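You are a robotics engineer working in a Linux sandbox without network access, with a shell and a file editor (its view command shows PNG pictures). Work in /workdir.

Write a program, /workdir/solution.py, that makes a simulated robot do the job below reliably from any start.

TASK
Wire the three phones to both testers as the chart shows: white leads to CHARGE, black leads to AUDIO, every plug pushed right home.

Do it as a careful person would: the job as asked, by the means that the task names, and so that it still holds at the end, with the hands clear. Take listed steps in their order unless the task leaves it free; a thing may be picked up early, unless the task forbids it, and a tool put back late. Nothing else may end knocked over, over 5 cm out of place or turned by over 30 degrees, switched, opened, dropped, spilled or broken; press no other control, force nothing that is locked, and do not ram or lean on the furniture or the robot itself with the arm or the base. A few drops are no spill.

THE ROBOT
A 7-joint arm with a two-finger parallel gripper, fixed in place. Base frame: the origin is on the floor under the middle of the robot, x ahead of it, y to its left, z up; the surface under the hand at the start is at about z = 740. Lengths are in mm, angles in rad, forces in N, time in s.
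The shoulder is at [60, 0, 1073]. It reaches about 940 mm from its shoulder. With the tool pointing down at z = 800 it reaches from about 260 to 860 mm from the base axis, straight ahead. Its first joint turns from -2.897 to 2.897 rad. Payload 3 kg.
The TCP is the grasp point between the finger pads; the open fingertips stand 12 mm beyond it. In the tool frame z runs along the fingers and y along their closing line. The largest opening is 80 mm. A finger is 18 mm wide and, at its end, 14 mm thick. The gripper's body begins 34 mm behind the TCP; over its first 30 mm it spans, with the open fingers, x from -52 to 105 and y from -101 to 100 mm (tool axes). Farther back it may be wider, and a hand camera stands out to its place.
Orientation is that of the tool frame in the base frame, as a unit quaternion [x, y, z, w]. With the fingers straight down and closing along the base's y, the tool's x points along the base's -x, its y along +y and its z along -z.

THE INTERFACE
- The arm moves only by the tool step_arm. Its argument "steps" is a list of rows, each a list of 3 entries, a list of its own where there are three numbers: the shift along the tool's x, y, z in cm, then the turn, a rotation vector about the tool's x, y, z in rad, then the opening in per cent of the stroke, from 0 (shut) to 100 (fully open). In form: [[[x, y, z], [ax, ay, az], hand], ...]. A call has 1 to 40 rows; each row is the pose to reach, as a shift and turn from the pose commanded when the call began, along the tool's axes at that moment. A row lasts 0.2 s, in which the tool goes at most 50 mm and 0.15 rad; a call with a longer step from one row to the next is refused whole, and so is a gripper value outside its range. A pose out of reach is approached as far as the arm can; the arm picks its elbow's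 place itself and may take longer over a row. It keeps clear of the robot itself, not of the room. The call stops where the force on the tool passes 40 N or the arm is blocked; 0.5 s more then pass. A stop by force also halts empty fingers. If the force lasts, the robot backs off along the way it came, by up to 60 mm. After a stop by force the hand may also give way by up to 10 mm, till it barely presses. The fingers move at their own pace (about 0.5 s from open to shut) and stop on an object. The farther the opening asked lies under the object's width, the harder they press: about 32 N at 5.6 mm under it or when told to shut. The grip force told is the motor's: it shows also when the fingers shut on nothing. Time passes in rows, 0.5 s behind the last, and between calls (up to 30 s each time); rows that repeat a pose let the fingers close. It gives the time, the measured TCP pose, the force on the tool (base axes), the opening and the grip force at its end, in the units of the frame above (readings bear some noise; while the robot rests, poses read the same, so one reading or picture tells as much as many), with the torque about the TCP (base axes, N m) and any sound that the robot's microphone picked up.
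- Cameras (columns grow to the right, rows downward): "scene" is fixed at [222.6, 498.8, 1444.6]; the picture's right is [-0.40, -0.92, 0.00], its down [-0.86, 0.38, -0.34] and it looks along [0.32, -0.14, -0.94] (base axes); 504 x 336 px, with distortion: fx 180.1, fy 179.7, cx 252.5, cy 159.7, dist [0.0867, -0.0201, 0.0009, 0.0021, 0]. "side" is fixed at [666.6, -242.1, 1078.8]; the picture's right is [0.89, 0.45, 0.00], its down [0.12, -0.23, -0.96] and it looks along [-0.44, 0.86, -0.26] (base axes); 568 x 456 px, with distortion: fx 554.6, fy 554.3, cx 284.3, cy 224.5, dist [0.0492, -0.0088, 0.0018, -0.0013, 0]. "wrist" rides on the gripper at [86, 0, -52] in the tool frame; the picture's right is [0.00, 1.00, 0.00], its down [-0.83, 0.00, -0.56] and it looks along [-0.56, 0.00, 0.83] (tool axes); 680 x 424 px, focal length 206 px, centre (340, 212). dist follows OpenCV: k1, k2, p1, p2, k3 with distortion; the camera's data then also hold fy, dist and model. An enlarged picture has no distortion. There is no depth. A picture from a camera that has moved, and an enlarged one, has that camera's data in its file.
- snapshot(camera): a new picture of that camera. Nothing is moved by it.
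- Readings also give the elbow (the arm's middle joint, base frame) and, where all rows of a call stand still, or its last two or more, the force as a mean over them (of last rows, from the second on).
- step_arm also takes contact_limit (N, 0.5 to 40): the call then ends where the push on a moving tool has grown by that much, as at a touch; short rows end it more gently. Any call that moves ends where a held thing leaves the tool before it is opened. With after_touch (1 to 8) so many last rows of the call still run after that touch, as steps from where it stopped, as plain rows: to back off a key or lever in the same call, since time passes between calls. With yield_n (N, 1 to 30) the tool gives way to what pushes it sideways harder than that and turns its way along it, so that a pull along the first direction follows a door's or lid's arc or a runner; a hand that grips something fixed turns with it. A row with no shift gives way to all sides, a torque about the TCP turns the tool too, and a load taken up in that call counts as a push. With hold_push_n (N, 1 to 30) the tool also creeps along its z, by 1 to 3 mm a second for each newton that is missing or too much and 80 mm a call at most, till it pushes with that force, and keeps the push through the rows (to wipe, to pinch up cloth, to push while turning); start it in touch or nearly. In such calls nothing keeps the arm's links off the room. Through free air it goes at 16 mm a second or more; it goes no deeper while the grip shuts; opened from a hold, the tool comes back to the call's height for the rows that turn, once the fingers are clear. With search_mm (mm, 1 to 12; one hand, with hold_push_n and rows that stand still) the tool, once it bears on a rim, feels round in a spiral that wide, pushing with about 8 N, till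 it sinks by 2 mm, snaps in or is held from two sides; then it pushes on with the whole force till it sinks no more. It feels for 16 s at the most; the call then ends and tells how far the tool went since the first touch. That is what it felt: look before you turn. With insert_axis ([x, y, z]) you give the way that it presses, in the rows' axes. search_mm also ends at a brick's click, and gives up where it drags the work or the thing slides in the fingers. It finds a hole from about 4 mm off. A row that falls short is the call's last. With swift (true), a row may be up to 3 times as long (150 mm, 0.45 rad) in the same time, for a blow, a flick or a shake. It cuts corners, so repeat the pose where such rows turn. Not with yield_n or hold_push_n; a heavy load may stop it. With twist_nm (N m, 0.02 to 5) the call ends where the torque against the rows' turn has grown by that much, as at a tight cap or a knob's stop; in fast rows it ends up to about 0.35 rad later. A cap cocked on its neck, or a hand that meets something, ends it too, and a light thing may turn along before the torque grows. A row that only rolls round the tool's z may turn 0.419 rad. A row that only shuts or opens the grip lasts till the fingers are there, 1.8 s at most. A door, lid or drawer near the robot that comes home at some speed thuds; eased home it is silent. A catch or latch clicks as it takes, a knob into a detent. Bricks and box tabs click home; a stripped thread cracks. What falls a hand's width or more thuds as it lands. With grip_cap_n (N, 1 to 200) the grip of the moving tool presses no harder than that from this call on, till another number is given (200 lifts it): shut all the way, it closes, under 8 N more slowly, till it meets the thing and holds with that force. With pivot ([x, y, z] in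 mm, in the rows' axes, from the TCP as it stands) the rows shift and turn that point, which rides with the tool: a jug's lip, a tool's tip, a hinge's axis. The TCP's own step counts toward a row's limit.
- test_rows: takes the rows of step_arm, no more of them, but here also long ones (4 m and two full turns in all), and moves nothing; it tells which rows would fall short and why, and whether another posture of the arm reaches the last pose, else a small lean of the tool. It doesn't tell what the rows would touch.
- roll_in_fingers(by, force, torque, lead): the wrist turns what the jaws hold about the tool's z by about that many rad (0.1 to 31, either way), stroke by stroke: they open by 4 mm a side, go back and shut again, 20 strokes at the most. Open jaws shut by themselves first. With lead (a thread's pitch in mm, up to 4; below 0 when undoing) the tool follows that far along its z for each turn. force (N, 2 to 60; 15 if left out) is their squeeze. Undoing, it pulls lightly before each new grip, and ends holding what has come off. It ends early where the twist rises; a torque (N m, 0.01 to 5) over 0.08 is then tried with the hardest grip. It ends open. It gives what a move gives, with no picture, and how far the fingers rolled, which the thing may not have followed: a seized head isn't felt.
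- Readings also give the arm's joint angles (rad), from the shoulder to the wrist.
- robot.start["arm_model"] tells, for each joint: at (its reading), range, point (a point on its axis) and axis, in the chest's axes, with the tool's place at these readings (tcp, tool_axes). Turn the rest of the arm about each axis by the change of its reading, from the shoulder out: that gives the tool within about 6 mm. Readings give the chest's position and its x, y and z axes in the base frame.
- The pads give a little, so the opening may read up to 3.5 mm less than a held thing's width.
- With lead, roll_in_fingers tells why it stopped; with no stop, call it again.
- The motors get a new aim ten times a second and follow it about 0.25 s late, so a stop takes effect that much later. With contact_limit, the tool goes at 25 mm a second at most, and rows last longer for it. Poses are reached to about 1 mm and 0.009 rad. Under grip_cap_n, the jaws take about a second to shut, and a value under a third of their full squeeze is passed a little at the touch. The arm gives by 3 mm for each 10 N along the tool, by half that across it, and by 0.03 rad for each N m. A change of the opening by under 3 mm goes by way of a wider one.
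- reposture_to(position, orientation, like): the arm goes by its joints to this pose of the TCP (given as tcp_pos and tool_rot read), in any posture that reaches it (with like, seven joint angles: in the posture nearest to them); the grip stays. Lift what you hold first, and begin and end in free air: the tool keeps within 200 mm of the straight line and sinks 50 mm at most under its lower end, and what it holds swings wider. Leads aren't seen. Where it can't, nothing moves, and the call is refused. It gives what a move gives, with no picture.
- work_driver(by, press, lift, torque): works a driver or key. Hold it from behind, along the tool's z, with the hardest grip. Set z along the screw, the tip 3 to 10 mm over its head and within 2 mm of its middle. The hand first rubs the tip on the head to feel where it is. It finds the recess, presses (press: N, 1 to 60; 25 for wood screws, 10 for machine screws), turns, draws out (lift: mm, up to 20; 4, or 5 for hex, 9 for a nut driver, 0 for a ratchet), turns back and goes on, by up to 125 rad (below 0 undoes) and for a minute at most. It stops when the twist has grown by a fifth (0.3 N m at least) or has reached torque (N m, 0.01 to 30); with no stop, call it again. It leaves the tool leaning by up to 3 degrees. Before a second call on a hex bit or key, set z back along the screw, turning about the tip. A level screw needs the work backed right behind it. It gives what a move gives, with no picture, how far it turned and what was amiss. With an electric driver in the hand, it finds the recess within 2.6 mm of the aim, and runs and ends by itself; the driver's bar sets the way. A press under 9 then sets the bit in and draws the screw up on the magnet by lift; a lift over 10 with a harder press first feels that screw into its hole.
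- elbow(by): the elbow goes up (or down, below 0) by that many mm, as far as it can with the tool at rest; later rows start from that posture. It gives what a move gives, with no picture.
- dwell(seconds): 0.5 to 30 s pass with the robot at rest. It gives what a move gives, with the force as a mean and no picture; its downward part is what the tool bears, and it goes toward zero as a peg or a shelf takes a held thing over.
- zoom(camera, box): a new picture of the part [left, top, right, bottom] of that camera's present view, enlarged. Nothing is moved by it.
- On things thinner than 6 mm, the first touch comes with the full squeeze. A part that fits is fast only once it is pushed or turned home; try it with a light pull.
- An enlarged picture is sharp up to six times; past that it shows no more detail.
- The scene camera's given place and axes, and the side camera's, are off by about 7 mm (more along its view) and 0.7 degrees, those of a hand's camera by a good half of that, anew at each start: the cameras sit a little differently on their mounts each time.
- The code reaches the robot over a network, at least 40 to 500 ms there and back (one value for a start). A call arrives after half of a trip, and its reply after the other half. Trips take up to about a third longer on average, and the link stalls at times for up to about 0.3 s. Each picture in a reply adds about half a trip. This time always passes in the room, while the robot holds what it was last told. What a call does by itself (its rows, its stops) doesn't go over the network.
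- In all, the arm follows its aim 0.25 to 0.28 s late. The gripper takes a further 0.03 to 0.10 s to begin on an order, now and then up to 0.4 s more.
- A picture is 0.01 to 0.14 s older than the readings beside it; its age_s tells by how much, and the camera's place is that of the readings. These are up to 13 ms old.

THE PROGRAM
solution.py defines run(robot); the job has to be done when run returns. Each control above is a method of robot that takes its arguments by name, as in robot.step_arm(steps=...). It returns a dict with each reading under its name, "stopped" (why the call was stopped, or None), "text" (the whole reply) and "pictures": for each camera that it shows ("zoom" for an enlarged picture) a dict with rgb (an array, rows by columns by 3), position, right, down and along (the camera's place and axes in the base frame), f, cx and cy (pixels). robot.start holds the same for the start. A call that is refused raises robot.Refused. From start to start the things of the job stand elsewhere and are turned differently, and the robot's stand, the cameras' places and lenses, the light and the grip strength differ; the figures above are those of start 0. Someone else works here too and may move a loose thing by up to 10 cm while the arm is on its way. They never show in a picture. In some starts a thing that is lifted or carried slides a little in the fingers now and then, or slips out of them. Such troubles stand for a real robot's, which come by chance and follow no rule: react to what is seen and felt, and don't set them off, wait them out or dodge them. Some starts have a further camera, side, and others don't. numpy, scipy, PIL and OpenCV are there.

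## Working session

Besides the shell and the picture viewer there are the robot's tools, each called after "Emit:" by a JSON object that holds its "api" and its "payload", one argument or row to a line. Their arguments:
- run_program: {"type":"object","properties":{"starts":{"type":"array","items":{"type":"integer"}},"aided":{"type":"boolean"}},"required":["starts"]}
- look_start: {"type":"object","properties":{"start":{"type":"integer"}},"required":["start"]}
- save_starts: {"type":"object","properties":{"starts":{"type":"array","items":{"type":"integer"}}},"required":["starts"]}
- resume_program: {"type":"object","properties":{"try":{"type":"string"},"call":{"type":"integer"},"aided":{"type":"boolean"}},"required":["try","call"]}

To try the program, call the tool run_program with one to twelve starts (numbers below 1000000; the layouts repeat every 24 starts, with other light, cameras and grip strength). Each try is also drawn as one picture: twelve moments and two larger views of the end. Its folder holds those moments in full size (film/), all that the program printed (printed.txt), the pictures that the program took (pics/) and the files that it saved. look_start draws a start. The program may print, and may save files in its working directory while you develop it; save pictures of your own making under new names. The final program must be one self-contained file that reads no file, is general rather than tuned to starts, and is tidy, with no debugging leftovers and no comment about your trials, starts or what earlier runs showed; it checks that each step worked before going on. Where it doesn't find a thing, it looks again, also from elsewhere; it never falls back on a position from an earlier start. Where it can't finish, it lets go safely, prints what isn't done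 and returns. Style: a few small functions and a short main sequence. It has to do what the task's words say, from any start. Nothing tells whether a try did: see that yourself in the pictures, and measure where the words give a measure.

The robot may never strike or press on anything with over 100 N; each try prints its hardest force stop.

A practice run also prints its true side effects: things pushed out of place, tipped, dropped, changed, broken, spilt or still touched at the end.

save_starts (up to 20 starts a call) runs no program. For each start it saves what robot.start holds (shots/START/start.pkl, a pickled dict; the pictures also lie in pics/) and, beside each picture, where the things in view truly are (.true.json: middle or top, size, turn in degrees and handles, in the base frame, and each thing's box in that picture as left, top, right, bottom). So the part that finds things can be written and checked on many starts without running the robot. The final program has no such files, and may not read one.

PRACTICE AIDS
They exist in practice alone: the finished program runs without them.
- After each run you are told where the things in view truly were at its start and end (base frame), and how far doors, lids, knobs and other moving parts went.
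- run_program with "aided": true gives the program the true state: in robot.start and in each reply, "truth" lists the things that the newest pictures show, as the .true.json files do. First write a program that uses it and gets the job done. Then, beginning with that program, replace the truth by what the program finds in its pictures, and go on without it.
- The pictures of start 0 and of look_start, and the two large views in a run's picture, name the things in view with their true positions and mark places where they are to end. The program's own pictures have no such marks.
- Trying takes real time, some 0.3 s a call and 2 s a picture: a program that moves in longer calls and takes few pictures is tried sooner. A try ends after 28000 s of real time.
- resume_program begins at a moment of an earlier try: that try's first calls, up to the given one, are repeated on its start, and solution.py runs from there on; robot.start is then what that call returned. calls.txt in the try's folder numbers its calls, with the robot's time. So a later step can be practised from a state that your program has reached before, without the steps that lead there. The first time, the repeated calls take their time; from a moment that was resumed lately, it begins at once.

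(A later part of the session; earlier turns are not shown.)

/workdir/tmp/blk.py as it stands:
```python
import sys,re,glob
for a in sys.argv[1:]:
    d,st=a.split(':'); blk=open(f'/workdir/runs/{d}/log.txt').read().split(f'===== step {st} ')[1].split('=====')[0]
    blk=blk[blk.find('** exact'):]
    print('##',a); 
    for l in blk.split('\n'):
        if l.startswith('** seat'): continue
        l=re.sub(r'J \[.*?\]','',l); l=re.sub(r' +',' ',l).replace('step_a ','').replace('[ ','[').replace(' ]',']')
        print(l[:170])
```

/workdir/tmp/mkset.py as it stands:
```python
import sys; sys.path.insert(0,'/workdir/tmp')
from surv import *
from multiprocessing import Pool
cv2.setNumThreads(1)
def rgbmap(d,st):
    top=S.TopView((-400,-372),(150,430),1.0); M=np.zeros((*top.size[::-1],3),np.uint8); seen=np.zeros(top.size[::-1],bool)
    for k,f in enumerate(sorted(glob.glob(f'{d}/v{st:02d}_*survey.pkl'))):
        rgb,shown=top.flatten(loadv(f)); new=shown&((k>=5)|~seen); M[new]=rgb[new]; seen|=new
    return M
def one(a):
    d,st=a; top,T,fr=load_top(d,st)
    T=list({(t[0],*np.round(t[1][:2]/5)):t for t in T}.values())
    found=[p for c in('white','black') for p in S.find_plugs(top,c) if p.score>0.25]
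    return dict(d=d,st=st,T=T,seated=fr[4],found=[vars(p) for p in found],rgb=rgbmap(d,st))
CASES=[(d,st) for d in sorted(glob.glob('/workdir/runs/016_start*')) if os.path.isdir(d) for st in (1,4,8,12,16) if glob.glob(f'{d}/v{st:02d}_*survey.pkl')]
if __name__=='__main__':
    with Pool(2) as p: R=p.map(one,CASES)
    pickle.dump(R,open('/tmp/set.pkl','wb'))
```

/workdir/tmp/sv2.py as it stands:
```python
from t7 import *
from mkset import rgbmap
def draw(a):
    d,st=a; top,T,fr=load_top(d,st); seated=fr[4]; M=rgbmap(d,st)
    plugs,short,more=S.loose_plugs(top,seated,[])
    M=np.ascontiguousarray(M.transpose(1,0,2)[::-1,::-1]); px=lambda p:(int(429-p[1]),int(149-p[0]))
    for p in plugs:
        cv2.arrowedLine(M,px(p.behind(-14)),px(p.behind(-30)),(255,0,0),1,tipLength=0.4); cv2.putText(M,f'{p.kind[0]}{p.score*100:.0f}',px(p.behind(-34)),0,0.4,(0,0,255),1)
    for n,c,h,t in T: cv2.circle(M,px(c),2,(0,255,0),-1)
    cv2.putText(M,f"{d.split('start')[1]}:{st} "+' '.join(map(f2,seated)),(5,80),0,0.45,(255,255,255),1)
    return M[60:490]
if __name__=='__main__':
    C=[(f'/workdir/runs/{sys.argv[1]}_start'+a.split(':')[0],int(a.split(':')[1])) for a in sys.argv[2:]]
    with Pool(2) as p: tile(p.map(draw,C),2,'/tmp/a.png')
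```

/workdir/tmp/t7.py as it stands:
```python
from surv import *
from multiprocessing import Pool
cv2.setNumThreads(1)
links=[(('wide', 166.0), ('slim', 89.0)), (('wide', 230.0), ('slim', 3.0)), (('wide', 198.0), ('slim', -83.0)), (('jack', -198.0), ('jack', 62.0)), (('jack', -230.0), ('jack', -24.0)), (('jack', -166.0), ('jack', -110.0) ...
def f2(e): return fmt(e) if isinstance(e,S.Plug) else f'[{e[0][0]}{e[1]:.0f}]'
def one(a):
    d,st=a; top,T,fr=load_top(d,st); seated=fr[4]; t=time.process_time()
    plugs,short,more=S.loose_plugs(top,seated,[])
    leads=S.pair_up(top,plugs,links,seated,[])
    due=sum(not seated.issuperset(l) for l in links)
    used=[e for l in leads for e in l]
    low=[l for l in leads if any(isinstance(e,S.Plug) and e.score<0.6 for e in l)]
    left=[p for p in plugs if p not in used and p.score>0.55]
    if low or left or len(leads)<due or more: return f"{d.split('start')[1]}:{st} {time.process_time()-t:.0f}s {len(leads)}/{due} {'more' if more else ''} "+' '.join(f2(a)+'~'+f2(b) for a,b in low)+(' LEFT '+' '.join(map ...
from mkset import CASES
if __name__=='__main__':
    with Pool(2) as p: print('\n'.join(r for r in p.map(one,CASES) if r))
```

Emit:
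{"api": "run_program", "payload": {
  "starts": [24,34,37,43,44,45,46,47,50,52,55,62],
  "aided": true
}}

```text
start 24: the program ran to its end; ended at 692 s after 461 calls; force stops 0; side effects: none; picture: runs/019_start24/film.png
truly, at the start (base frame, mm): white usb lead middle [69.0, 596.0, 743.0]; wide white plug middle [120.0, 713.0, 744.0], turned -30.0 degrees; slim white plug middle [147.0, 693.0, 743.0], turned -37.0 degrees; white usb lead middle [98.0, 587.0, 744.0]; wide white plug middle [192.0, 672.0, 744.0], turned -56.0 degrees; slim white plug middle [214.0, 637.0, 743.0], turned -58.0 degrees; white usb lead middle [172.0, 467.0, 742.0]; wide white plug middle [263.0, 555.0, 744.0], turned -56.0 degrees; slim white plug middle [287.0, 520.0, 743.0], turned -56.0 degrees; black audio lead middle [264.0, 382.0, 742.0]; black plug middle [311.0, 489.0, 744.0], turned -48.0 degrees; black plug middle [360.0, 484.0, 744.0], turned -34.0 degrees; black audio lead middle [302.0, 333.0, 743.0]; black plug middle [388.0, 428.0, 744.0], turned -48.0 degrees; black plug middle [414.0, 398.0, 744.0], turned -60.0 degrees; black audio lead middle [450.0, 239.0, 742.0]
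truly, at the end (base frame, mm): white usb lead middle [246.0, 609.0, 766.0]; wide white plug middle [200.0, 752.0, 775.0], turned -45.0 degrees; slim white plug middle [361.0, 592.0, 775.0], turned -45.0 degrees; white usb lead middle [244.0, 570.0, 759.0]; wide white plug middle [246.0, 706.0, 775.0], turned -44.0 degrees; slim white plug middle [300.0, 653.0, 775.0], turned -45.0 degrees; white usb lead middle [267.0, 560.0, 762.0]; wide white plug middle [223.0, 729.0, 775.0], turned -43.0 degrees; slim white plug middle [421.0, 532.0, 775.0], turned -47.0 degrees; black audio lead middle [371.0, 423.0, 754.0]; black plug middle [383.0, 575.0, 775.0], turned -44.0 degrees; black plug middle [528.0, 429.0, 775.0], turned -45.0 degrees; black audio lead middle [360.0, 425.0, 754.0]; black plug middle [443.0, 515.0, 775.0], turned -45.0 degrees; black plug middle [483.0, 475.0, 775.0], turned -45.0 degrees; black audio lead middle [343.0, 469.0, 763.0]
13 steps: All twelve plugs are home.

start 34: the program ran to its end; ended at 607 s after 415 calls; force stops 0; side effects: none; picture: runs/019_start34/film.png
truly, at the start (base frame, mm): white usb lead middle [188.0, 433.0, 743.0]; wide white plug middle [257.0, 540.0, 744.0], turned -35.0 degrees; slim white plug middle [285.0, 515.0, 743.0], turned -40.0 degrees; white usb lead middle [227.0, 497.0, 742.0]; wide white plug middle [278.0, 614.0, 744.0], turned -33.0 degrees; slim white plug middle [313.0, 591.0, 743.0], turned -33.0 degrees; white usb lead middle [276.0, 447.0, 742.0]; wide white plug middle [346.0, 553.0, 744.0], turned -41.0 degrees; slim white plug middle [377.0, 525.0, 743.0], turned -43.0 degrees; black audio lead middle [317.0, 338.0, 742.0]; black plug middle [380.0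, 452.0, 744.0], turned -38.0 degrees; black plug middle [413.0, 426.0, 744.0], turned -38.0 degrees; black audio lead middle [393.0, 265.0, 742.0]; black plug middle [476.0, 366.0, 744.0], turned -49.0 degrees; black plug middle [503.0, 334.0, 744.0], turned -49.0 degrees; black audio lead middle [483.0, 221.0, 742.0]
truly, at the end (base frame, mm): white usb lead middle [272.0, 511.0, 754.0]; wide white plug middle [316.0, 636.0, 775.0], turned -45.0 degrees; slim white plug middle [371.0, 583.0, 775.0], turned -46.0 degrees; white usb lead middle [320.0, 490.0, 758.0]; wide white plug middle [293.0, 659.0, 775.0], turned -45.0 degrees; slim white plug middle [492.0, 461.0, 775.0], turned -47.0 degrees; white usb lead middle [274.0, 522.0, 756.0]; wide white plug middle [271.0, 681.0, 775.0], turned -44.0 degrees; slim white plug middle [432.0, 521.0, 775.0], turned -45.0 degrees; black audio lead middle [443.0, 351.0, 754.0]; black plug middle [454.0, 504.0, 775.0], turned -45.0 degrees; black plug middle [599.0, 359.0, 775.0], turned -45.0 degrees; black audio lead middle [431.0, 354.0, 754.0]; black plug middle [514.0, 443.0, 775.0], turned -45.0 degrees; black plug middle [554.0, 404.0, 775.0], turned -45.0 degrees; black audio lead middle [432.0, 421.0, 767.0]
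12 steps: All twelve plugs are home.

start 37: the program ran to its end; ended at 750 s after 433 calls; force stops 0; side effects: none; picture: runs/019_start37/film.png
truly, at the start (base frame, mm): white usb lead middle [130.0, 531.0, 742.0]; wide white plug middle [192.0, 642.0, 744.0], turned -39.0 degrees; slim white plug middle [225.0, 616.0, 743.0], turned -39.0 degrees; white usb lead middle [185.0, 463.0, 742.0]; wide white plug middle [263.0, 563.0, 744.0], turned -48.0 degrees; slim white plug middle [292.0, 532.0, 743.0], turned -47.0 degrees; white usb lead middle [253.0, 432.0, 744.0]; wide white plug middle [356.0, 505.0, 744.0], turned -66.0 degrees; slim white plug middle [376.0, 469.0, 743.0], turned -62.0 degrees; black audio lead middle [294.0, 408.0, 742.0]; black plug middle [418.0, 448.0, 744.0], turned -80.0 degrees; black plug middle [423.0, 407.0, 744.0], turned -79.0 degrees; black audio lead middle [371.0, 269.0, 742.0]; black plug middle [454.0, 369.0, 744.0], turned -49.0 degrees; black plug middle [482.0, 337.0, 744.0], turned -49.0 degrees; black audio lead middle [488.0, 168.0, 742.0]
truly, at the end (base frame, mm): white usb lead middle [321.0, 493.0, 758.0]; wide white plug middle [294.0, 658.0, 775.0], turned -43.0 degrees; slim white plug middle [492.0, 461.0, 775.0], turned -45.0 degrees; white usb lead middle [254.0, 526.0, 753.0]; wide white plug middle [316.0, 636.0, 775.0], turned -45.0 degrees; slim white plug middle [371.0, 582.0, 775.0], turned -45.0 degrees; white usb lead middle [303.0, 521.0, 762.0]; wide white plug middle [271.0, 680.0, 775.0], turned -39.0 degrees; slim white plug middle [432.0, 521.0, 775.0], turned -45.0 degrees; black audio lead middle [399.0, 455.0, 767.0]; black plug middle [393.0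, 565.0, 775.0], turned -45.0 degrees; black plug middle [576.0, 381.0, 775.0], turned -46.0 degrees; black audio lead middle [439.0, 341.0, 754.0]; black plug middle [514.0, 444.0, 775.0], turned -45.0 degrees; black plug middle [553.0, 404.0, 775.0], turned -45.0 degrees; black audio lead middle [449.0, 345.0, 759.0]
12 steps: All twelve plugs are home.

start 43: the program ran to its end; ended at 960 s after 578 calls; force stops 0; side effects: none; picture: runs/019_start43/film.png
truly, at the start (base frame, mm): white usb lead middle [126.0, 503.0, 742.0]; wide white plug middle [159.0, 626.0, 744.0], turned -25.0 degrees; slim white plug middle [197.0, 609.0, 743.0], turned -25.0 degrees; white usb lead middle [192.0, 451.0, 743.0]; wide white plug middle [230.0, 567.0, 744.0], turned -33.0 degrees; slim white plug middle [267.0, 556.0, 743.0], turned -30.0 degrees; white usb lead middle [217.0, 399.0, 743.0]; wide white plug middle [312.0, 484.0, 744.0], turned -56.0 degrees; slim white plug middle [334.0, 449.0, 743.0], turned -58.0 degrees; black audio lead middle [287.0, 271.0, 743.0]; black plug middle [356.0, 387.0, 744.0], turned -33.0 degrees; black plug middle [368.0, 363.0, 744.0], turned -36.0 degrees; black audio lead middle [331.0, 258.0, 743.0]; black plug middle [432.0, 337.0, 744.0], turned -55.0 degrees; black plug middle [453.0, 307.0, 744.0], turned -64.0 degrees; black audio lead middle [425.0, 172.0, 742.0]
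truly, at the end (base frame, mm): white usb lead middle [238.0, 487.0, 758.0]; wide white plug middle [236.0, 646.0, 775.0], turned -45.0 degrees; slim white plug middle [396.0, 486.0, 775.0], turned -46.0 degrees; white usb lead middle [286.0, 452.0, 758.0]; wide white plug middle [259.0, 623.0, 775.0], turned -43.0 degrees; slim white plug middle [456.0, 425.0, 775.0], turned -49.0 degrees; white usb lead middle [227.0, 482.0, 754.0]; wide white plug middle [281.0, 600.0, 775.0], turned -45.0 degrees; slim white plug middle [336.0, 547.0, 775.0], turned -45.0 degrees; black audio lead middle [410.0, 312.0, 756.0]; black plug middle [418.0, 469.0, 775.0], turned -45.0 degrees; black plug middle [563.0, 323.0, 775.0], turned -45.0 degrees; black audio lead middle [411.0, 297.0, 755.0]; black plug middle [479.0, 408.0, 775.0], turned -45.0 degrees; black plug middle [518.0, 368.0, 775.0], turned -45.0 degrees; black audio lead middle [376.0, 361.0, 766.0]
16 steps: All twelve plugs are home.

start 44: the program ran to its end; ended at 658 s after 421 calls; force stops 0; side effects: none; picture: runs/019_start44/film.png
truly, at the start (base frame, mm): white usb lead middle [106.0, 570.0, 743.0]; wide white plug middle [135.0, 695.0, 744.0], turned -19.0 degrees; slim white plug middle [173.0, 676.0, 743.0], turned -24.0 degrees; white usb lead middle [156.0, 511.0, 743.0]; wide white plug middle [235.0, 599.0, 744.0], turned -55.0 degrees; slim white plug middle [273.0, 577.0, 743.0], turned -50.0 degrees; white usb lead middle [201.0, 440.0, 742.0]; wide white plug middle [284.0, 536.0, 744.0], turned -51.0 degrees; slim white plug middle [311.0, 504.0, 743.0], turned -51.0 degrees; black audio lead middle [280.0, 398.0, 742.0]; black plug middle [364.0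, 498.0, 744.0], turned -49.0 degrees; black plug middle [391.0, 466.0, 744.0], turned -49.0 degrees; black audio lead middle [345.0, 351.0, 742.0]; black plug middle [423.0, 456.0, 744.0], turned -46.0 degrees; black plug middle [452.0, 426.0, 744.0], turned -46.0 degrees; black audio lead middle [355.0, 255.0, 742.0]
truly, at the end (base frame, mm): white usb lead middle [301.0, 541.0, 764.0]; wide white plug middle [258.0, 694.0, 775.0], turned -45.0 degrees; slim white plug middle [457.0, 496.0, 775.0], turned -45.0 degrees; white usb lead middle [265.0, 538.0, 755.0]; wide white plug middle [281.0, 670.0, 775.0], turned -40.0 degrees; slim white plug middle [336.0, 618.0, 775.0], turned -45.0 degrees; white usb lead middle [280.0, 541.0, 756.0]; wide white plug middle [236.0, 715.0, 774.0], turned -41.0 degrees; slim white plug middle [396.0, 557.0, 775.0], turned -44.0 degrees; black audio lead middle [405.0, 392.0, 757.0]; black plug middle [418.0, 540.0, 775.0], turned -45.0 degrees; black plug middle [564.0, 394.0, 775.0], turned -45.0 degrees; black audio lead middle [409.0, 371.0, 754.0]; black plug middle [479.0, 479.0, 775.0], turned -44.0 degrees; black plug middle [518.0, 439.0, 775.0], turned -45.0 degrees; black audio lead middle [379.0, 426.0, 759.0]
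12 steps: All twelve plugs are home.

start 45: the program ran to its end; ended at 1271 s after 816 calls; force stops 0; side effects: none; picture: runs/019_start45/film.png
truly, at the start (base frame, mm): white usb lead middle [72.0, 630.0, 742.0]; wide white plug middle [120.0, 747.0, 744.0], turned -32.0 degrees; slim white plug middle [156.0, 725.0, 743.0], turned -32.0 degrees; white usb lead middle [108.0, 571.0, 742.0]; wide white plug middle [176.0, 678.0, 744.0], turned -42.0 degrees; slim white plug middle [207.0, 650.0, 743.0], turned -42.0 degrees; white usb lead middle [175.0, 537.0, 742.0]; wide white plug middle [249.0, 640.0, 744.0], turned -45.0 degrees; slim white plug middle [278.0, 611.0, 743.0], turned -45.0 degrees; black audio lead middle [239.0, 474.0, 744.0]; black plug middle [298.0, 587.0, 744.0], turned -37.0 degrees; black plug middle [332.0, 562.0, 744.0], turned -37.0 degrees; black audio lead middle [192.0, 429.0, 742.0]; black plug middle [289.0, 517.0, 744.0], turned -57.0 degrees; black plug middle [312.0, 481.0, 744.0], turned -57.0 degrees; black audio lead middle [464.0, 302.0, 742.0]
truly, at the end (base frame, mm): white usb lead middle [224.0, 590.0, 761.0]; wide white plug middle [187.0, 764.0, 776.0], turned -46.0 degrees; slim white plug middle [387.0, 566.0, 775.0], turned -45.0 degrees; white usb lead middle [144.0, 637.0, 754.0]; wide white plug middle [210.0, 742.0, 775.0], turned -45.0 degrees; slim white plug middle [265.0, 688.0, 775.0], turned -45.0 degrees; white usb lead middle [181.0, 631.0, 759.0]; wide white plug middle [165.0, 787.0, 775.0], turned -45.0 degrees; slim white plug middle [326.0, 628.0, 775.0], turned -45.0 degrees; black audio lead middle [393.0, 452.0, 762.0]; black plug middle [470.0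, 487.0, 775.0], turned -45.0 degrees; black plug middle [386.0, 569.0, 756.0], turned 71.0 degrees; black audio lead middle [343.0, 443.0, 753.0]; black plug middle [447.0, 510.0, 775.0], turned -45.0 degrees; black plug middle [409.0, 549.0, 775.0], turned -43.0 degrees; black audio lead middle [364.0, 481.0, 765.0]
26 steps: Not done: these sockets are still empty: [('jack', 62.0)]

start 46: the program ran to its end; ended at 1387 s after 743 calls; force stops 0; side effects: none; picture: runs/019_start46/film.png
truly, at the start (base frame, mm): white usb lead middle [746.0, -158.0, 742.0]; white usb lead middle [565.0, -96.0, 742.0]; wide white plug middle [645.0, -195.0, 744.0], turned -151.0 degrees; slim white plug middle [609.0, -216.0, 743.0], turned -151.0 degrees; white usb lead middle [486.0, -195.0, 742.0]; wide white plug middle [584.0, -276.0, 744.0], turned -139.0 degrees; slim white plug middle [552.0, -304.0, 743.0], turned -139.0 degrees; black audio lead middle [395.0, -278.0, 742.0]; black plug middle [509.0, -343.0, 744.0], turned -127.0 degrees; black plug middle [487.0, -366.0, 744.0], turned -130.0 degrees; black audio lead middle [372.0, -304.0, 753.0]; black plug middle [455.0, -407.0, 744.0], turned -136.0 degrees; black plug middle [426.0, -414.0, 744.0], turned -137.0 degrees; black audio lead middle [331.0, -475.0, 742.0]; black plug middle [412.0, -577.0, 744.0], turned -150.0 degrees; black plug middle [376.0, -597.0, 744.0], turned -150.0 degrees
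truly, at the end (base frame, mm): white usb lead middle [560.0, -255.0, 760.0]; wide white plug middle [737.0, -206.0, 748.0], turned -89.0 degrees; slim white plug middle [531.0, -422.0, 775.0], turned -135.0 degrees; white usb lead middle [598.0, -183.0, 752.0]; wide white plug middle [707.0, -246.0, 775.0], turned -135.0 degrees; slim white plug middle [653.0, -300.0, 775.0], turned -135.0 degrees; white usb lead middle [606.0, -218.0, 758.0]; wide white plug middle [752.0, -200.0, 776.0], turned -134.0 degrees; slim white plug middle [592.0, -361.0, 774.0], turned -136.0 degrees; black audio lead middle [420.0, -372.0, 757.0]; black plug middle [575.0, -383.0, 775.0], turned -135.0 degrees; black plug middle [429.0, -528.0, 775.0], turned -135.0 degrees; black audio lead middle [419.0, -364.0, 753.0]; black plug middle [514.0, -443.0, 775.0], turned -135.0 degrees; black plug middle [474.0, -483.0, 775.0], turned -135.0 degrees; black audio lead middle [491.0, -362.0, 765.0]
26 steps: Not done: these sockets are still empty: [('wide', 198.0)]

start 47: the program ran to its end; ended at 848 s after 474 calls; force stops 0; side effects: none; picture: runs/019_start47/film.png
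truly, at the start (base frame, mm): white usb lead middle [-39.0, 654.0, 742.0]; wide white plug middle [25.0, 764.0, 744.0], turned -40.0 degrees; slim white plug middle [57.0, 737.0, 743.0], turned -40.0 degrees; white usb lead middle [110.0, 603.0, 743.0]; wide white plug middle [125.0, 729.0, 744.0], turned -18.0 degrees; slim white plug middle [166.0, 717.0, 743.0], turned -17.0 degrees; white usb lead middle [74.0, 613.0, 743.0]; wide white plug middle [192.0, 677.0, 744.0], turned -60.0 degrees; slim white plug middle [193.0, 619.0, 743.0], turned -74.0 degrees; black audio lead middle [180.0, 510.0, 742.0]; black plug middle [260.0, 612.0, 744.0], turned -47.0 degrees; black plug middle [288.0, 581.0, 744.0], turned -47.0 degrees; black audio lead middle [236.0, 401.0, 742.0]; black plug middle [298.0, 515.0, 744.0], turned -38.0 degrees; black plug middle [331.0, 490.0, 744.0], turned -38.0 degrees; black audio lead middle [495.0, 391.0, 742.0]
truly, at the end (base frame, mm): white usb lead middle [128.0, 662.0, 755.0]; wide white plug middle [175.0, 778.0, 775.0], turned -45.0 degrees; slim white plug middle [229.0, 724.0, 775.0], turned -47.0 degrees; white usb lead middle [179.0, 668.0, 766.0]; wide white plug middle [152.0, 799.0, 775.0], turned -44.0 degrees; slim white plug middle [351.0, 602.0, 775.0], turned -47.0 degrees; white usb lead middle [166.0, 668.0, 760.0]; wide white plug middle [130.0, 823.0, 775.0], turned -44.0 degrees; slim white plug middle [290.0, 663.0, 775.0], turned -45.0 degrees; black audio lead middle [301.0, 491.0, 755.0]; black plug middle [312.0, 646.0, 775.0], turned -44.0 degrees; black plug middle [457.0, 500.0, 775.0], turned -45.0 degrees; black audio lead middle [319.0, 464.0, 754.0]; black plug middle [373.0, 585.0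, 775.0], turned -45.0 degrees; black plug middle [412.0, 545.0, 775.0], turned -45.0 degrees; black audio lead middle [289.0, 562.0, 767.0]
13 steps: All twelve plugs are home.

start 50: the program ran to its end; ended at 679 s after 426 calls; force stops 0; side effects: none; picture: runs/019_start50/film.png
truly, at the start (base frame, mm): white usb lead middle [522.0, 383.0, 742.0]; wide white plug middle [649.0, 388.0, 744.0], turned -97.0 degrees; slim white plug middle [644.0, 346.0, 743.0], turned -97.0 degrees; white usb lead middle [437.0, 243.0, 742.0]; wide white plug middle [562.0, 265.0, 744.0], turned -89.0 degrees; slim white plug middle [562.0, 223.0, 743.0], turned -89.0 degrees; white usb lead middle [487.0, 138.0, 742.0]; wide white plug middle [612.0, 162.0, 744.0], turned -89.0 degrees; slim white plug middle [613.0, 120.0, 743.0], turned -89.0 degrees; black audio lead middle [481.0, 63.0, 742.0]; black plug middle [611.0, 72.0, 744.0], turned -95.0 degrees; black plug middle [607.0, 30.0, 744.0], turned -95.0 degrees; black audio lead middle [453.0, -16.0, 742.0]; black plug middle [583.0, -20.0, 744.0], turned -101.0 degrees; black plug middle [574.0, -61.0, 744.0], turned -101.0 degrees; black audio lead middle [536.0, -220.0, 742.0]
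truly, at the end (base frame, mm): white usb lead middle [563.0, 226.0, 758.0]; wide white plug middle [673.0, 340.0, 775.0], turned -90.0 degrees; slim white plug middle [674.0, 113.0, 775.0], turned -90.0 degrees; white usb lead middle [551.0, 235.0, 754.0]; wide white plug middle [673.0, 276.0, 775.0], turned -90.0 degrees; slim white plug middle [674.0, 200.0, 775.0], turned -90.0 degrees; white usb lead middle [572.0, 168.0, 758.0]; wide white plug middle [673.0, 307.0, 775.0], turned -89.0 degrees; slim white plug middle [674.0, 28.0, 775.0], turned -91.0 degrees; black audio lead middle [560.0, -17.0, 756.0]; black plug middle [677.0, 86.0, 775.0], turned -89.0 degrees; black plug middle [677.0, -120.0, 775.0], turned -90.0 degrees; black audio lead middle [555.0, -3.0, 754.0]; black plug middle [677.0, 1.0, 775.0], turned -90.0 degrees; black plug middle [677.0, -56.0, 775.0], turned -90.0 degrees; black audio lead middle [604.0, 44.0, 767.0]
12 steps: All twelve plugs are home.

start 52: the program ran to its end; ended at 1052 s after 501 calls; force stops 0; side effects: none; picture: runs/019_start52/film.png
truly, at the start (base frame, mm): white usb lead middle [70.0, 681.0, 742.0]; wide white plug middle [167.0, 764.0, 744.0], turned -59.0 degrees; slim white plug middle [189.0, 728.0, 743.0], turned -59.0 degrees; white usb lead middle [160.0, 572.0, 742.0]; wide white plug middle [264.0, 646.0, 744.0], turned -64.0 degrees; slim white plug middle [282.0, 608.0, 743.0], turned -64.0 degrees; white usb lead middle [232.0, 439.0, 742.0]; wide white plug middle [295.0, 549.0, 744.0], turned -39.0 degrees; slim white plug middle [327.0, 522.0, 743.0], turned -39.0 degrees; black audio lead middle [284.0, 386.0, 742.0]; black plug middle [366.0, 487.0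, 744.0], turned -48.0 degrees; black plug middle [394.0, 456.0, 744.0], turned -48.0 degrees; black audio lead middle [365.0, 321.0, 742.0]; black plug middle [419.0, 439.0, 744.0], turned -34.0 degrees; black plug middle [454.0, 416.0, 744.0], turned -34.0 degrees; black audio lead middle [403.0, 241.0, 742.0]
truly, at the end (base frame, mm): white usb lead middle [310.0, 546.0, 765.0]; wide white plug middle [258.0, 694.0, 775.0], turned -45.0 degrees; slim white plug middle [458.0, 496.0, 775.0], turned -45.0 degrees; white usb lead middle [226.0, 553.0, 753.0]; wide white plug middle [281.0, 671.0, 775.0], turned -44.0 degrees; slim white plug middle [335.0, 618.0, 775.0], turned -45.0 degrees; white usb lead middle [242.0, 555.0, 757.0]; wide white plug middle [236.0, 716.0, 775.0], turned -43.0 degrees; slim white plug middle [396.0, 557.0, 775.0], turned -46.0 degrees; black audio lead middle [400.0, 438.0, 759.0]; black plug middle [418.0, 540.0, 775.0], turned 136.0 degrees; black plug middle [564.0, 394.0, 775.0], turned -45.0 degrees; black audio lead middle [397.0, 388.0, 754.0]; black plug middle [479.0, 478.0, 775.0], turned -44.0 degrees; black plug middle [518.0, 439.0, 775.0], turned -45.0 degrees; black audio lead middle [387.0, 443.0, 760.0]
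14 steps: All twelve plugs are home.

start 55: the program ran to its end; ended at 1325 s after 751 calls; force stops 0; side effects: none; picture: runs/019_start55/film.png
truly, at the start (base frame, mm): white usb lead middle [126.0, 535.0, 742.0]; wide white plug middle [207.0, 632.0, 744.0], turned -48.0 degrees; slim white plug middle [235.0, 601.0, 743.0], turned -48.0 degrees; white usb lead middle [154.0, 459.0, 742.0]; wide white plug middle [264.0, 523.0, 744.0], turned -71.0 degrees; slim white plug middle [278.0, 483.0, 743.0], turned -71.0 degrees; white usb lead middle [270.0, 382.0, 742.0]; wide white plug middle [364.0, 467.0, 744.0], turned -58.0 degrees; slim white plug middle [387.0, 432.0, 743.0], turned -58.0 degrees; black audio lead middle [380.0, 232.0, 743.0]; black plug middle [398.0, 360.0, 744.0], turned -22.0 degrees; black plug middle [436.0, 349.0, 744.0], turned -21.0 degrees; black audio lead middle [409.0, 229.0, 744.0]; black plug middle [493.0, 327.0, 744.0], turned -46.0 degrees; black plug middle [521.0, 296.0, 744.0], turned -49.0 degrees; black audio lead middle [605.0, 158.0, 742.0]
truly, at the end (base frame, mm): white usb lead middle [274.0, 452.0, 757.0]; wide white plug middle [271.0, 611.0, 775.0], turned -45.0 degrees; slim white plug middle [432.0, 450.0, 775.0], turned -45.0 degrees; white usb lead middle [322.0, 418.0, 757.0]; wide white plug middle [294.0, 588.0, 775.0], turned -45.0 degrees; slim white plug middle [493.0, 389.0, 775.0], turned -46.0 degrees; white usb lead middle [253.0, 456.0, 754.0]; wide white plug middle [316.0, 565.0, 775.0], turned -45.0 degrees; slim white plug middle [370.0, 512.0, 775.0], turned -47.0 degrees; black audio lead middle [439.0, 296.0, 755.0]; black plug middle [454.0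, 433.0, 775.0], turned -45.0 degrees; black plug middle [598.0, 287.0, 775.0], turned -45.0 degrees; black audio lead middle [486.0, 277.0, 757.0]; black plug middle [515.0, 372.0, 775.0], turned -44.0 degrees; black plug middle [554.0, 333.0, 775.0], turned 134.0 degrees; black audio lead middle [428.0, 351.0, 762.0]
22 steps: All twelve plugs are home.

start 62: the program ran to its end; ended at 1060 s after 589 calls; force stops 0; side effects: none; picture: runs/019_start62/film.png
truly, at the start (base frame, mm): white usb lead middle [57.0, 513.0, 743.0]; wide white plug middle [99.0, 635.0, 744.0], turned -28.0 degrees; slim white plug middle [132.0, 611.0, 743.0], turned -31.0 degrees; white usb lead middle [83.0, 508.0, 744.0]; wide white plug middle [178.0, 591.0, 744.0], turned -54.0 degrees; slim white plug middle [201.0, 556.0, 743.0], turned -58.0 degrees; white usb lead middle [188.0, 463.0, 742.0]; wide white plug middle [287.0, 543.0, 744.0], turned -60.0 degrees; slim white plug middle [308.0, 507.0, 743.0], turned -60.0 degrees; black audio lead middle [272.0, 368.0, 744.0]; black plug middle [341.0, 476.0, 744.0], turned -42.0 degrees; black plug middle [374.0, 450.0, 744.0], turned -45.0 degrees; black audio lead middle [276.0, 341.0, 743.0]; black plug middle [392.0, 394.0, 744.0], turned -77.0 degrees; black plug middle [407.0, 357.0, 744.0], turned -70.0 degrees; black audio lead middle [512.0, 307.0, 742.0]
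truly, at the end (base frame, mm): white usb lead middle [216.0, 539.0, 764.0]; wide white plug middle [200.0, 681.0, 775.0], turned 135.0 degrees; slim white plug middle [361.0, 521.0, 775.0], turned -45.0 degrees; white usb lead middle [253.0, 487.0, 757.0]; wide white plug middle [223.0, 658.0, 775.0], turned -42.0 degrees; slim white plug middle [422.0, 461.0, 775.0], turned -45.0 degrees; white usb lead middle [203.0, 511.0, 752.0]; wide white plug middle [246.0, 636.0, 775.0], turned -45.0 degrees; slim white plug middle [300.0, 582.0, 775.0], turned -46.0 degrees; black audio lead middle [371.0, 353.0, 753.0]; black plug middle [382.0, 504.0, 775.0], turned -45.0 degrees; black plug middle [528.0, 359.0, 775.0], turned -46.0 degrees; black audio lead middle [359.0, 355.0, 756.0]; black plug middle [443.0, 444.0, 775.0], turned -45.0 degrees; black plug middle [483.0, 404.0, 775.0], turned -45.0 degrees; black audio lead middle [352.0, 408.0, 762.0]
18 steps: All twelve plugs are home.
```

```bash
cd /workdir/tmp && grep -n MAX_STEPS ../src/dev*; python steps.py '019_start4[56]' | cut -c1-260
```

```text
../src/dev_log.py:1:MAX_STEPS=26
##### 019_start45 26 steps ["PRINT Not done: these sockets are still empty: [('jack', 62.0)]"]
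2 j(-104,-53,-34|57)>[j-166] x79 sk-0.60 e0,4 c2 S S 
8 s(-44,24,0|100)>[s3] x100 e0,16 c5 !the fingers came down on something 
9 s(-44,24,0|100)>[s3] x100 e-12,8 c4 !the fingers came down on something 
10 s(-44,24,0|100)>[s3] x100 PLUG sk-0.15  
14 j(-50,-3,69|97)>[j-198] ODD x87 sk-0.60 e-16,-4  POP 
15 [w198]1.6 PUSH STOP [s-83]None [s-83]None [s-83]None s(-41,168,-114|31)>[s-83] ODD x27 (14 seats)
16 s(-70,-193,-37|62)>[s-83] x65@z8.4 sk-0.30 e-20,-8 c31 !the fingers shut to 0.0 mm 
18 j(-86,-134,-166|34)>[j62] ODD x19@z21.5 
19 !no plug was found for the empty sock 
20 [w198]1.0 j(-111,-136,180|34)>[j62] ODD x17@z20.5 (11 seats)
21 j(-113,-134,23|31)>[j62] ODD x14@z11.3 
22 j(-90,-127,-17|27)>[j62] ODD x19@z20.0 
23 j(-111,-136,180|36)>[j62] ODD x22@z20.8 
24 j(-86,-134,-170|33)>[j62] ODD x20@z22.9 (11 seats)
25 !no plug was found for the empty sock 
26 j(-81,-139,-174|32)>[j62] ODD x28@z24.1 
##### 019_start46 26 steps ["PRINT Not done: these sockets are still empty: [('wide', 198.0)]"]
5 j(-73,-74,5|90)>[j-230] x98 S S 
7 w(70,332,26|76)>[w198] x100 CABLE  
11 j(2,-278,-13|65)>[j62] x98 CABLE  
12 j(-59,-309,-47|85)>[j62] x90 sk0.30  S S 
13 w(-26,306,-19|61)>[w198] x92 CABLE e8,20  
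14 w(-33,304,-19|73)>[w198] x96 CABLE e8,20  
15 w(-38,303,-28|61)>[w198] x97 CABLE sk-0.90 e12,20  
16 s(-52,279,-54|86)>[s-83] ODD x99 sk-0.30 e0,-4  
17 w(-7,293,52|82)>[w198] x100 CABLE e-20,20  !the fingers shut to 0.0 mm 
18 w(-15,278,62|96)>[w198] x100 CABLE sk-0.60 e-28,16  !the fingers shut to 0.1 mm 
19 w(-11,224,45|59)>[w198] x56 !the plug cannot be reached 
20 w(-13,227,56|62)>[w198] x59 !the plug cannot be reached 
21 w(-12,224,52|73)>[w198] x65 !the plug cannot be reached (11 seats)
22 w(-11,225,48|64)>[w198] x60 !the plug cannot be reached 
23 w(-13,228,58|61)>[w198] x66 !the plug cannot be reached 
24 w(-12,224,52|68)>[w198] x64 !the plug cannot be reached 
25 w(-11,225,45|64)>[w198] x58 !the plug cannot be reached (11 seats)
26 w(-13,227,56|60)>[w198] x59 !the plug cannot be reached 
```

```bash
cd /workdir/tmp && python sv2.py 019 45:13 45:14 45:15 45:17 45:18 46:13 46:16 46:17 46:19; python blk.py 019_start45:14 | cut -c1-200; python blk.py 019_start45:17 | cut -c1-200
```

```text
## 019_start45:14
** exact 0.6s j(-50,-4,69|87) [-50.5 -3.6] z 5.5 p 0 TRUE black front [-51.3 -3.3] z4.0 h69 tilt90
** hold 0.4s SQUARE [-56. -17. 14.] h34 lean 0.0 skew -0.60 w22.0 entry [-16. -4.] clutter 0
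472 t777 n7 pos [-71.5 -19.4 64.2] h34 F [0.5 0.2 0.] gap 0.0 
473 t780 n10 contact=8 pos [-55.6 -17.2 22.3] h34 F [-1.2 -0.1 0.8] gap 0.0 
474 t781 n3 pos [-57.8 -15.4 22.4] h34 F [-5.3 3.3 0.9] gap 28.3 
475 t783 n3 pos [-54.4 -18.1 23.4] h34 F [-4.5 2.2 0.4] gap 29.1 
476 t784 n3 pos [-54.9 -17.9 23.7] h34 F [-1.5 -0.1 0.4] gap 28.7 
477 t785 n3 pos [-55.4 -16.7 23.8] h35 F [-1.2 -0.4 0.1] gap 28.8 
478 t787 n6 contact=3 pos [-55. -16.7 13.2] h35 F [-1. -0.8 0.6] gap 29.0 
479 t788 n1 pos [-54.1 -16.8 13.5] h35 F [-0.4 -0.8 0.5] gap 28.9 
480 t790 n5 pos [-54.4 -16.9 13.7] h35 F [-0.5 -0.9 0.4] gap 7.0 
** gripped gap 7.0 above 0.2 TRUE black front [-44. -9.8] z4.0 h34 tilt90
482 t791 n2 pos [-54.6 -17. 23.1] h35 F [0.2 -0.1 -0.3] gap 7.0 
483 t802 n15 contact=8 pos [-56.9 -198. 63.4] h0 F [0.1 0.1 0.2] gap 7.0 
 TEXT heard: pop
484 t803 n5 pos [-39.6 -197.1 44.4] h0 F [0.3 -0.1 -0.5] gap 7.0 
485 t805 n3 pos [-31.6 -198. 44.8] h0 F [0.3 0. -0.4] gap 7.0 
486 t806 n3 pos [-32.4 -198.1 44.5] h0 F [-0.2 -0.1 0.1] gap 7.0 
487 t807 n3 pos [-33.4 -198.1 44.7] h-0 F [0.4 -0. -0.1] gap 7.0 
** ready: [j-198] front at [-20.2 -0.2 -0.] TRUE black front [-20. -198.1] z35.0 h-0 tilt94
489 t809 n14 contact=5 pos [-25.3 -198.2 44.1] h-0 F [-1.7 0.7 -2.1] gap 7.0 touch 
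490 t812 n15 contact=14.3 pos [-13.1 -198.2 44.1] h-0 F [-1.9 -0.6 0.8] gap 7.0 touch 
 TEXT heard: snap | stopped in row 12: the force on the tool changed by as much as was asked; the commanded pose now lies on the row's line, as far along as the tool got
491 t813 n1 pos [-13.2 -198.2 44.] h-0 F [-0.1 -0.3 -0.6] gap 7.0 
** pushed True True [-0. -0.3 -0.7]
492 t814 n3 pos [-13. -198.1 44.2] h-0 F [0.3 -0.1 -0.1] gap 10.7 
493 t816 n3 pos [-18.5 -198.3 61.2] h-0 F [-0.2 0.2 -0.2] gap 10.7 
494 t817 n1 pos [-18.5 -198.2 61.2] h-0 F [-0.2 -0.4 0.] gap 34.8 
495 t819 n4 contact=6 pos [-18.5 -198. 100.3] h-0 F [-0.7 -0.6 -0.2] gap 34.8 

## 019_start45:17
** exact 0.7s s(-74,-184,-39|92) [-73.9 -183.8] z 4.8 p 0 TRUE slim front [-73.5 -184.1] z5.0 h-41 tilt79
** hold 0.1s SQUARE [-85. -175. 14.] h-5 lean 0.0 skew 0.60 w26.9 entry [-36. -4.] clutter 6
595 t957 n4 pos [-120.8 -180. 64.1] h-5 F [0.1 0.7 -0.1] gap 0.0 
596 t961 n12 contact=8 pos [-84.8 -175.1 22.5] h-5 F [-0.2 -0.9 -0.7] gap 0.0 
597 t962 n3 pos [-84.5 -175.3 22.7] h-5 F [0.1 -0.2 -0.1] gap 34.1 
598 t964 n6 contact=3 pos [-85. -174.9 13.] h-5 F [0.2 -0.1 -0.3] gap 34.1 
599 t965 n1 pos [-85. -175. 13.1] h-5 F [0.1 -0. 0.5] gap 34.1 
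600 t967 n5 pos [-85.2 -174.9 13.1] h-5 F [-0.2 0.1 0.2] gap 11.2 
** gripped gap 11.2 above -0.4 TRUE slim front [-63.1 -177.5] z5.0 h-7 tilt80
602 t968 n2 pos [-85. -176. 23.2] h-5 F [0.5 0.1 -0.7] gap 11.2 
603 t978 n13 contact=8 pos [-52.5 -82.4 61.5] h0 F [0.1 -0.5 -0.1] gap 11.2 
604 t980 n5 pos [-37.3 -82.1 43.7] h0 F [0.2 0. 0.1] gap 11.2 
605 t981 n3 pos [-28.8 -83.1 42.7] h0 F [-1.7 -0.1 -0.3] gap 11.2 
606 t982 n3 pos [-27.6 -82.5 44.2] h-0 F [-3.6 0.8 -0.7] gap 11.2 
607 t983 n3 pos [-27.6 -82.5 44.2] h-0 F [-3.8 0.8 -0.6] gap 11.2 
608 t984 n3 pos [-27.5 -82.5 43.9] h0 F [-4.9 1.6 1.1] gap 11.2 
** ready: [s-83] front at [-13. 0.6 0.7] TRUE slim front [-5. -83.1] z36.0 h-1 tilt85
610 t986 n10 contact=5 pos [-25.5 -83.4 43.9] h-0 F [-0.3 -0.7 0.1] gap 11.2 touch 
611 t987 n1 pos [-25.7 -83.5 43.8] h-0 F [2.3 0.2 1.6] gap 11.2 
612 t988 n4 hold_pu=10 search_=4.0 insert_=[-1. 0. 0.] pos [-23.9 -82.9 43.] h-0 F [-4.6 -0.1 2.4] gap 11.2 STOP stopped in row 4: it sank and bears again, or is held fro
 TEXT mean force: [-3.15, -3.34, 2.45] | the tool went since the first touch: [0.0, 0.3, -0.1] | heard: snap | stopped in row 4: it sank and bears again, or is held from 
613 t990 n13 contact=11.4 pos [-22.3 -82.7 42.3] h-0 F [-1.1 -0.2 -0.4] gap 11.2 touch 
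614 t991 n1 pos [-22.3 -82.7 42.3] h-0 F [0.1 -0.2 -0.9] gap 11.1 
** pushed True True [-7.9 0.3 -0.9]
615 t992 n3 pos [-22.3 -82.7 42.4] h-0 F [-0.2 0. -0.2] gap 14.8 
616 t994 n3 pos [-27.4 -82.7 58.1] h-0 F [-0.4 0.1 -0.8] gap 14.8 
617 t994 n1 pos [-27.6 -83. 59.1] h-0 F [0.2 0.1 -0.3] gap 35.1 
618 t997 n5 contact=6 pos [-28.1 -82.6 100.] h-0 F [0. 0.4 0.1] gap 35.1 
```

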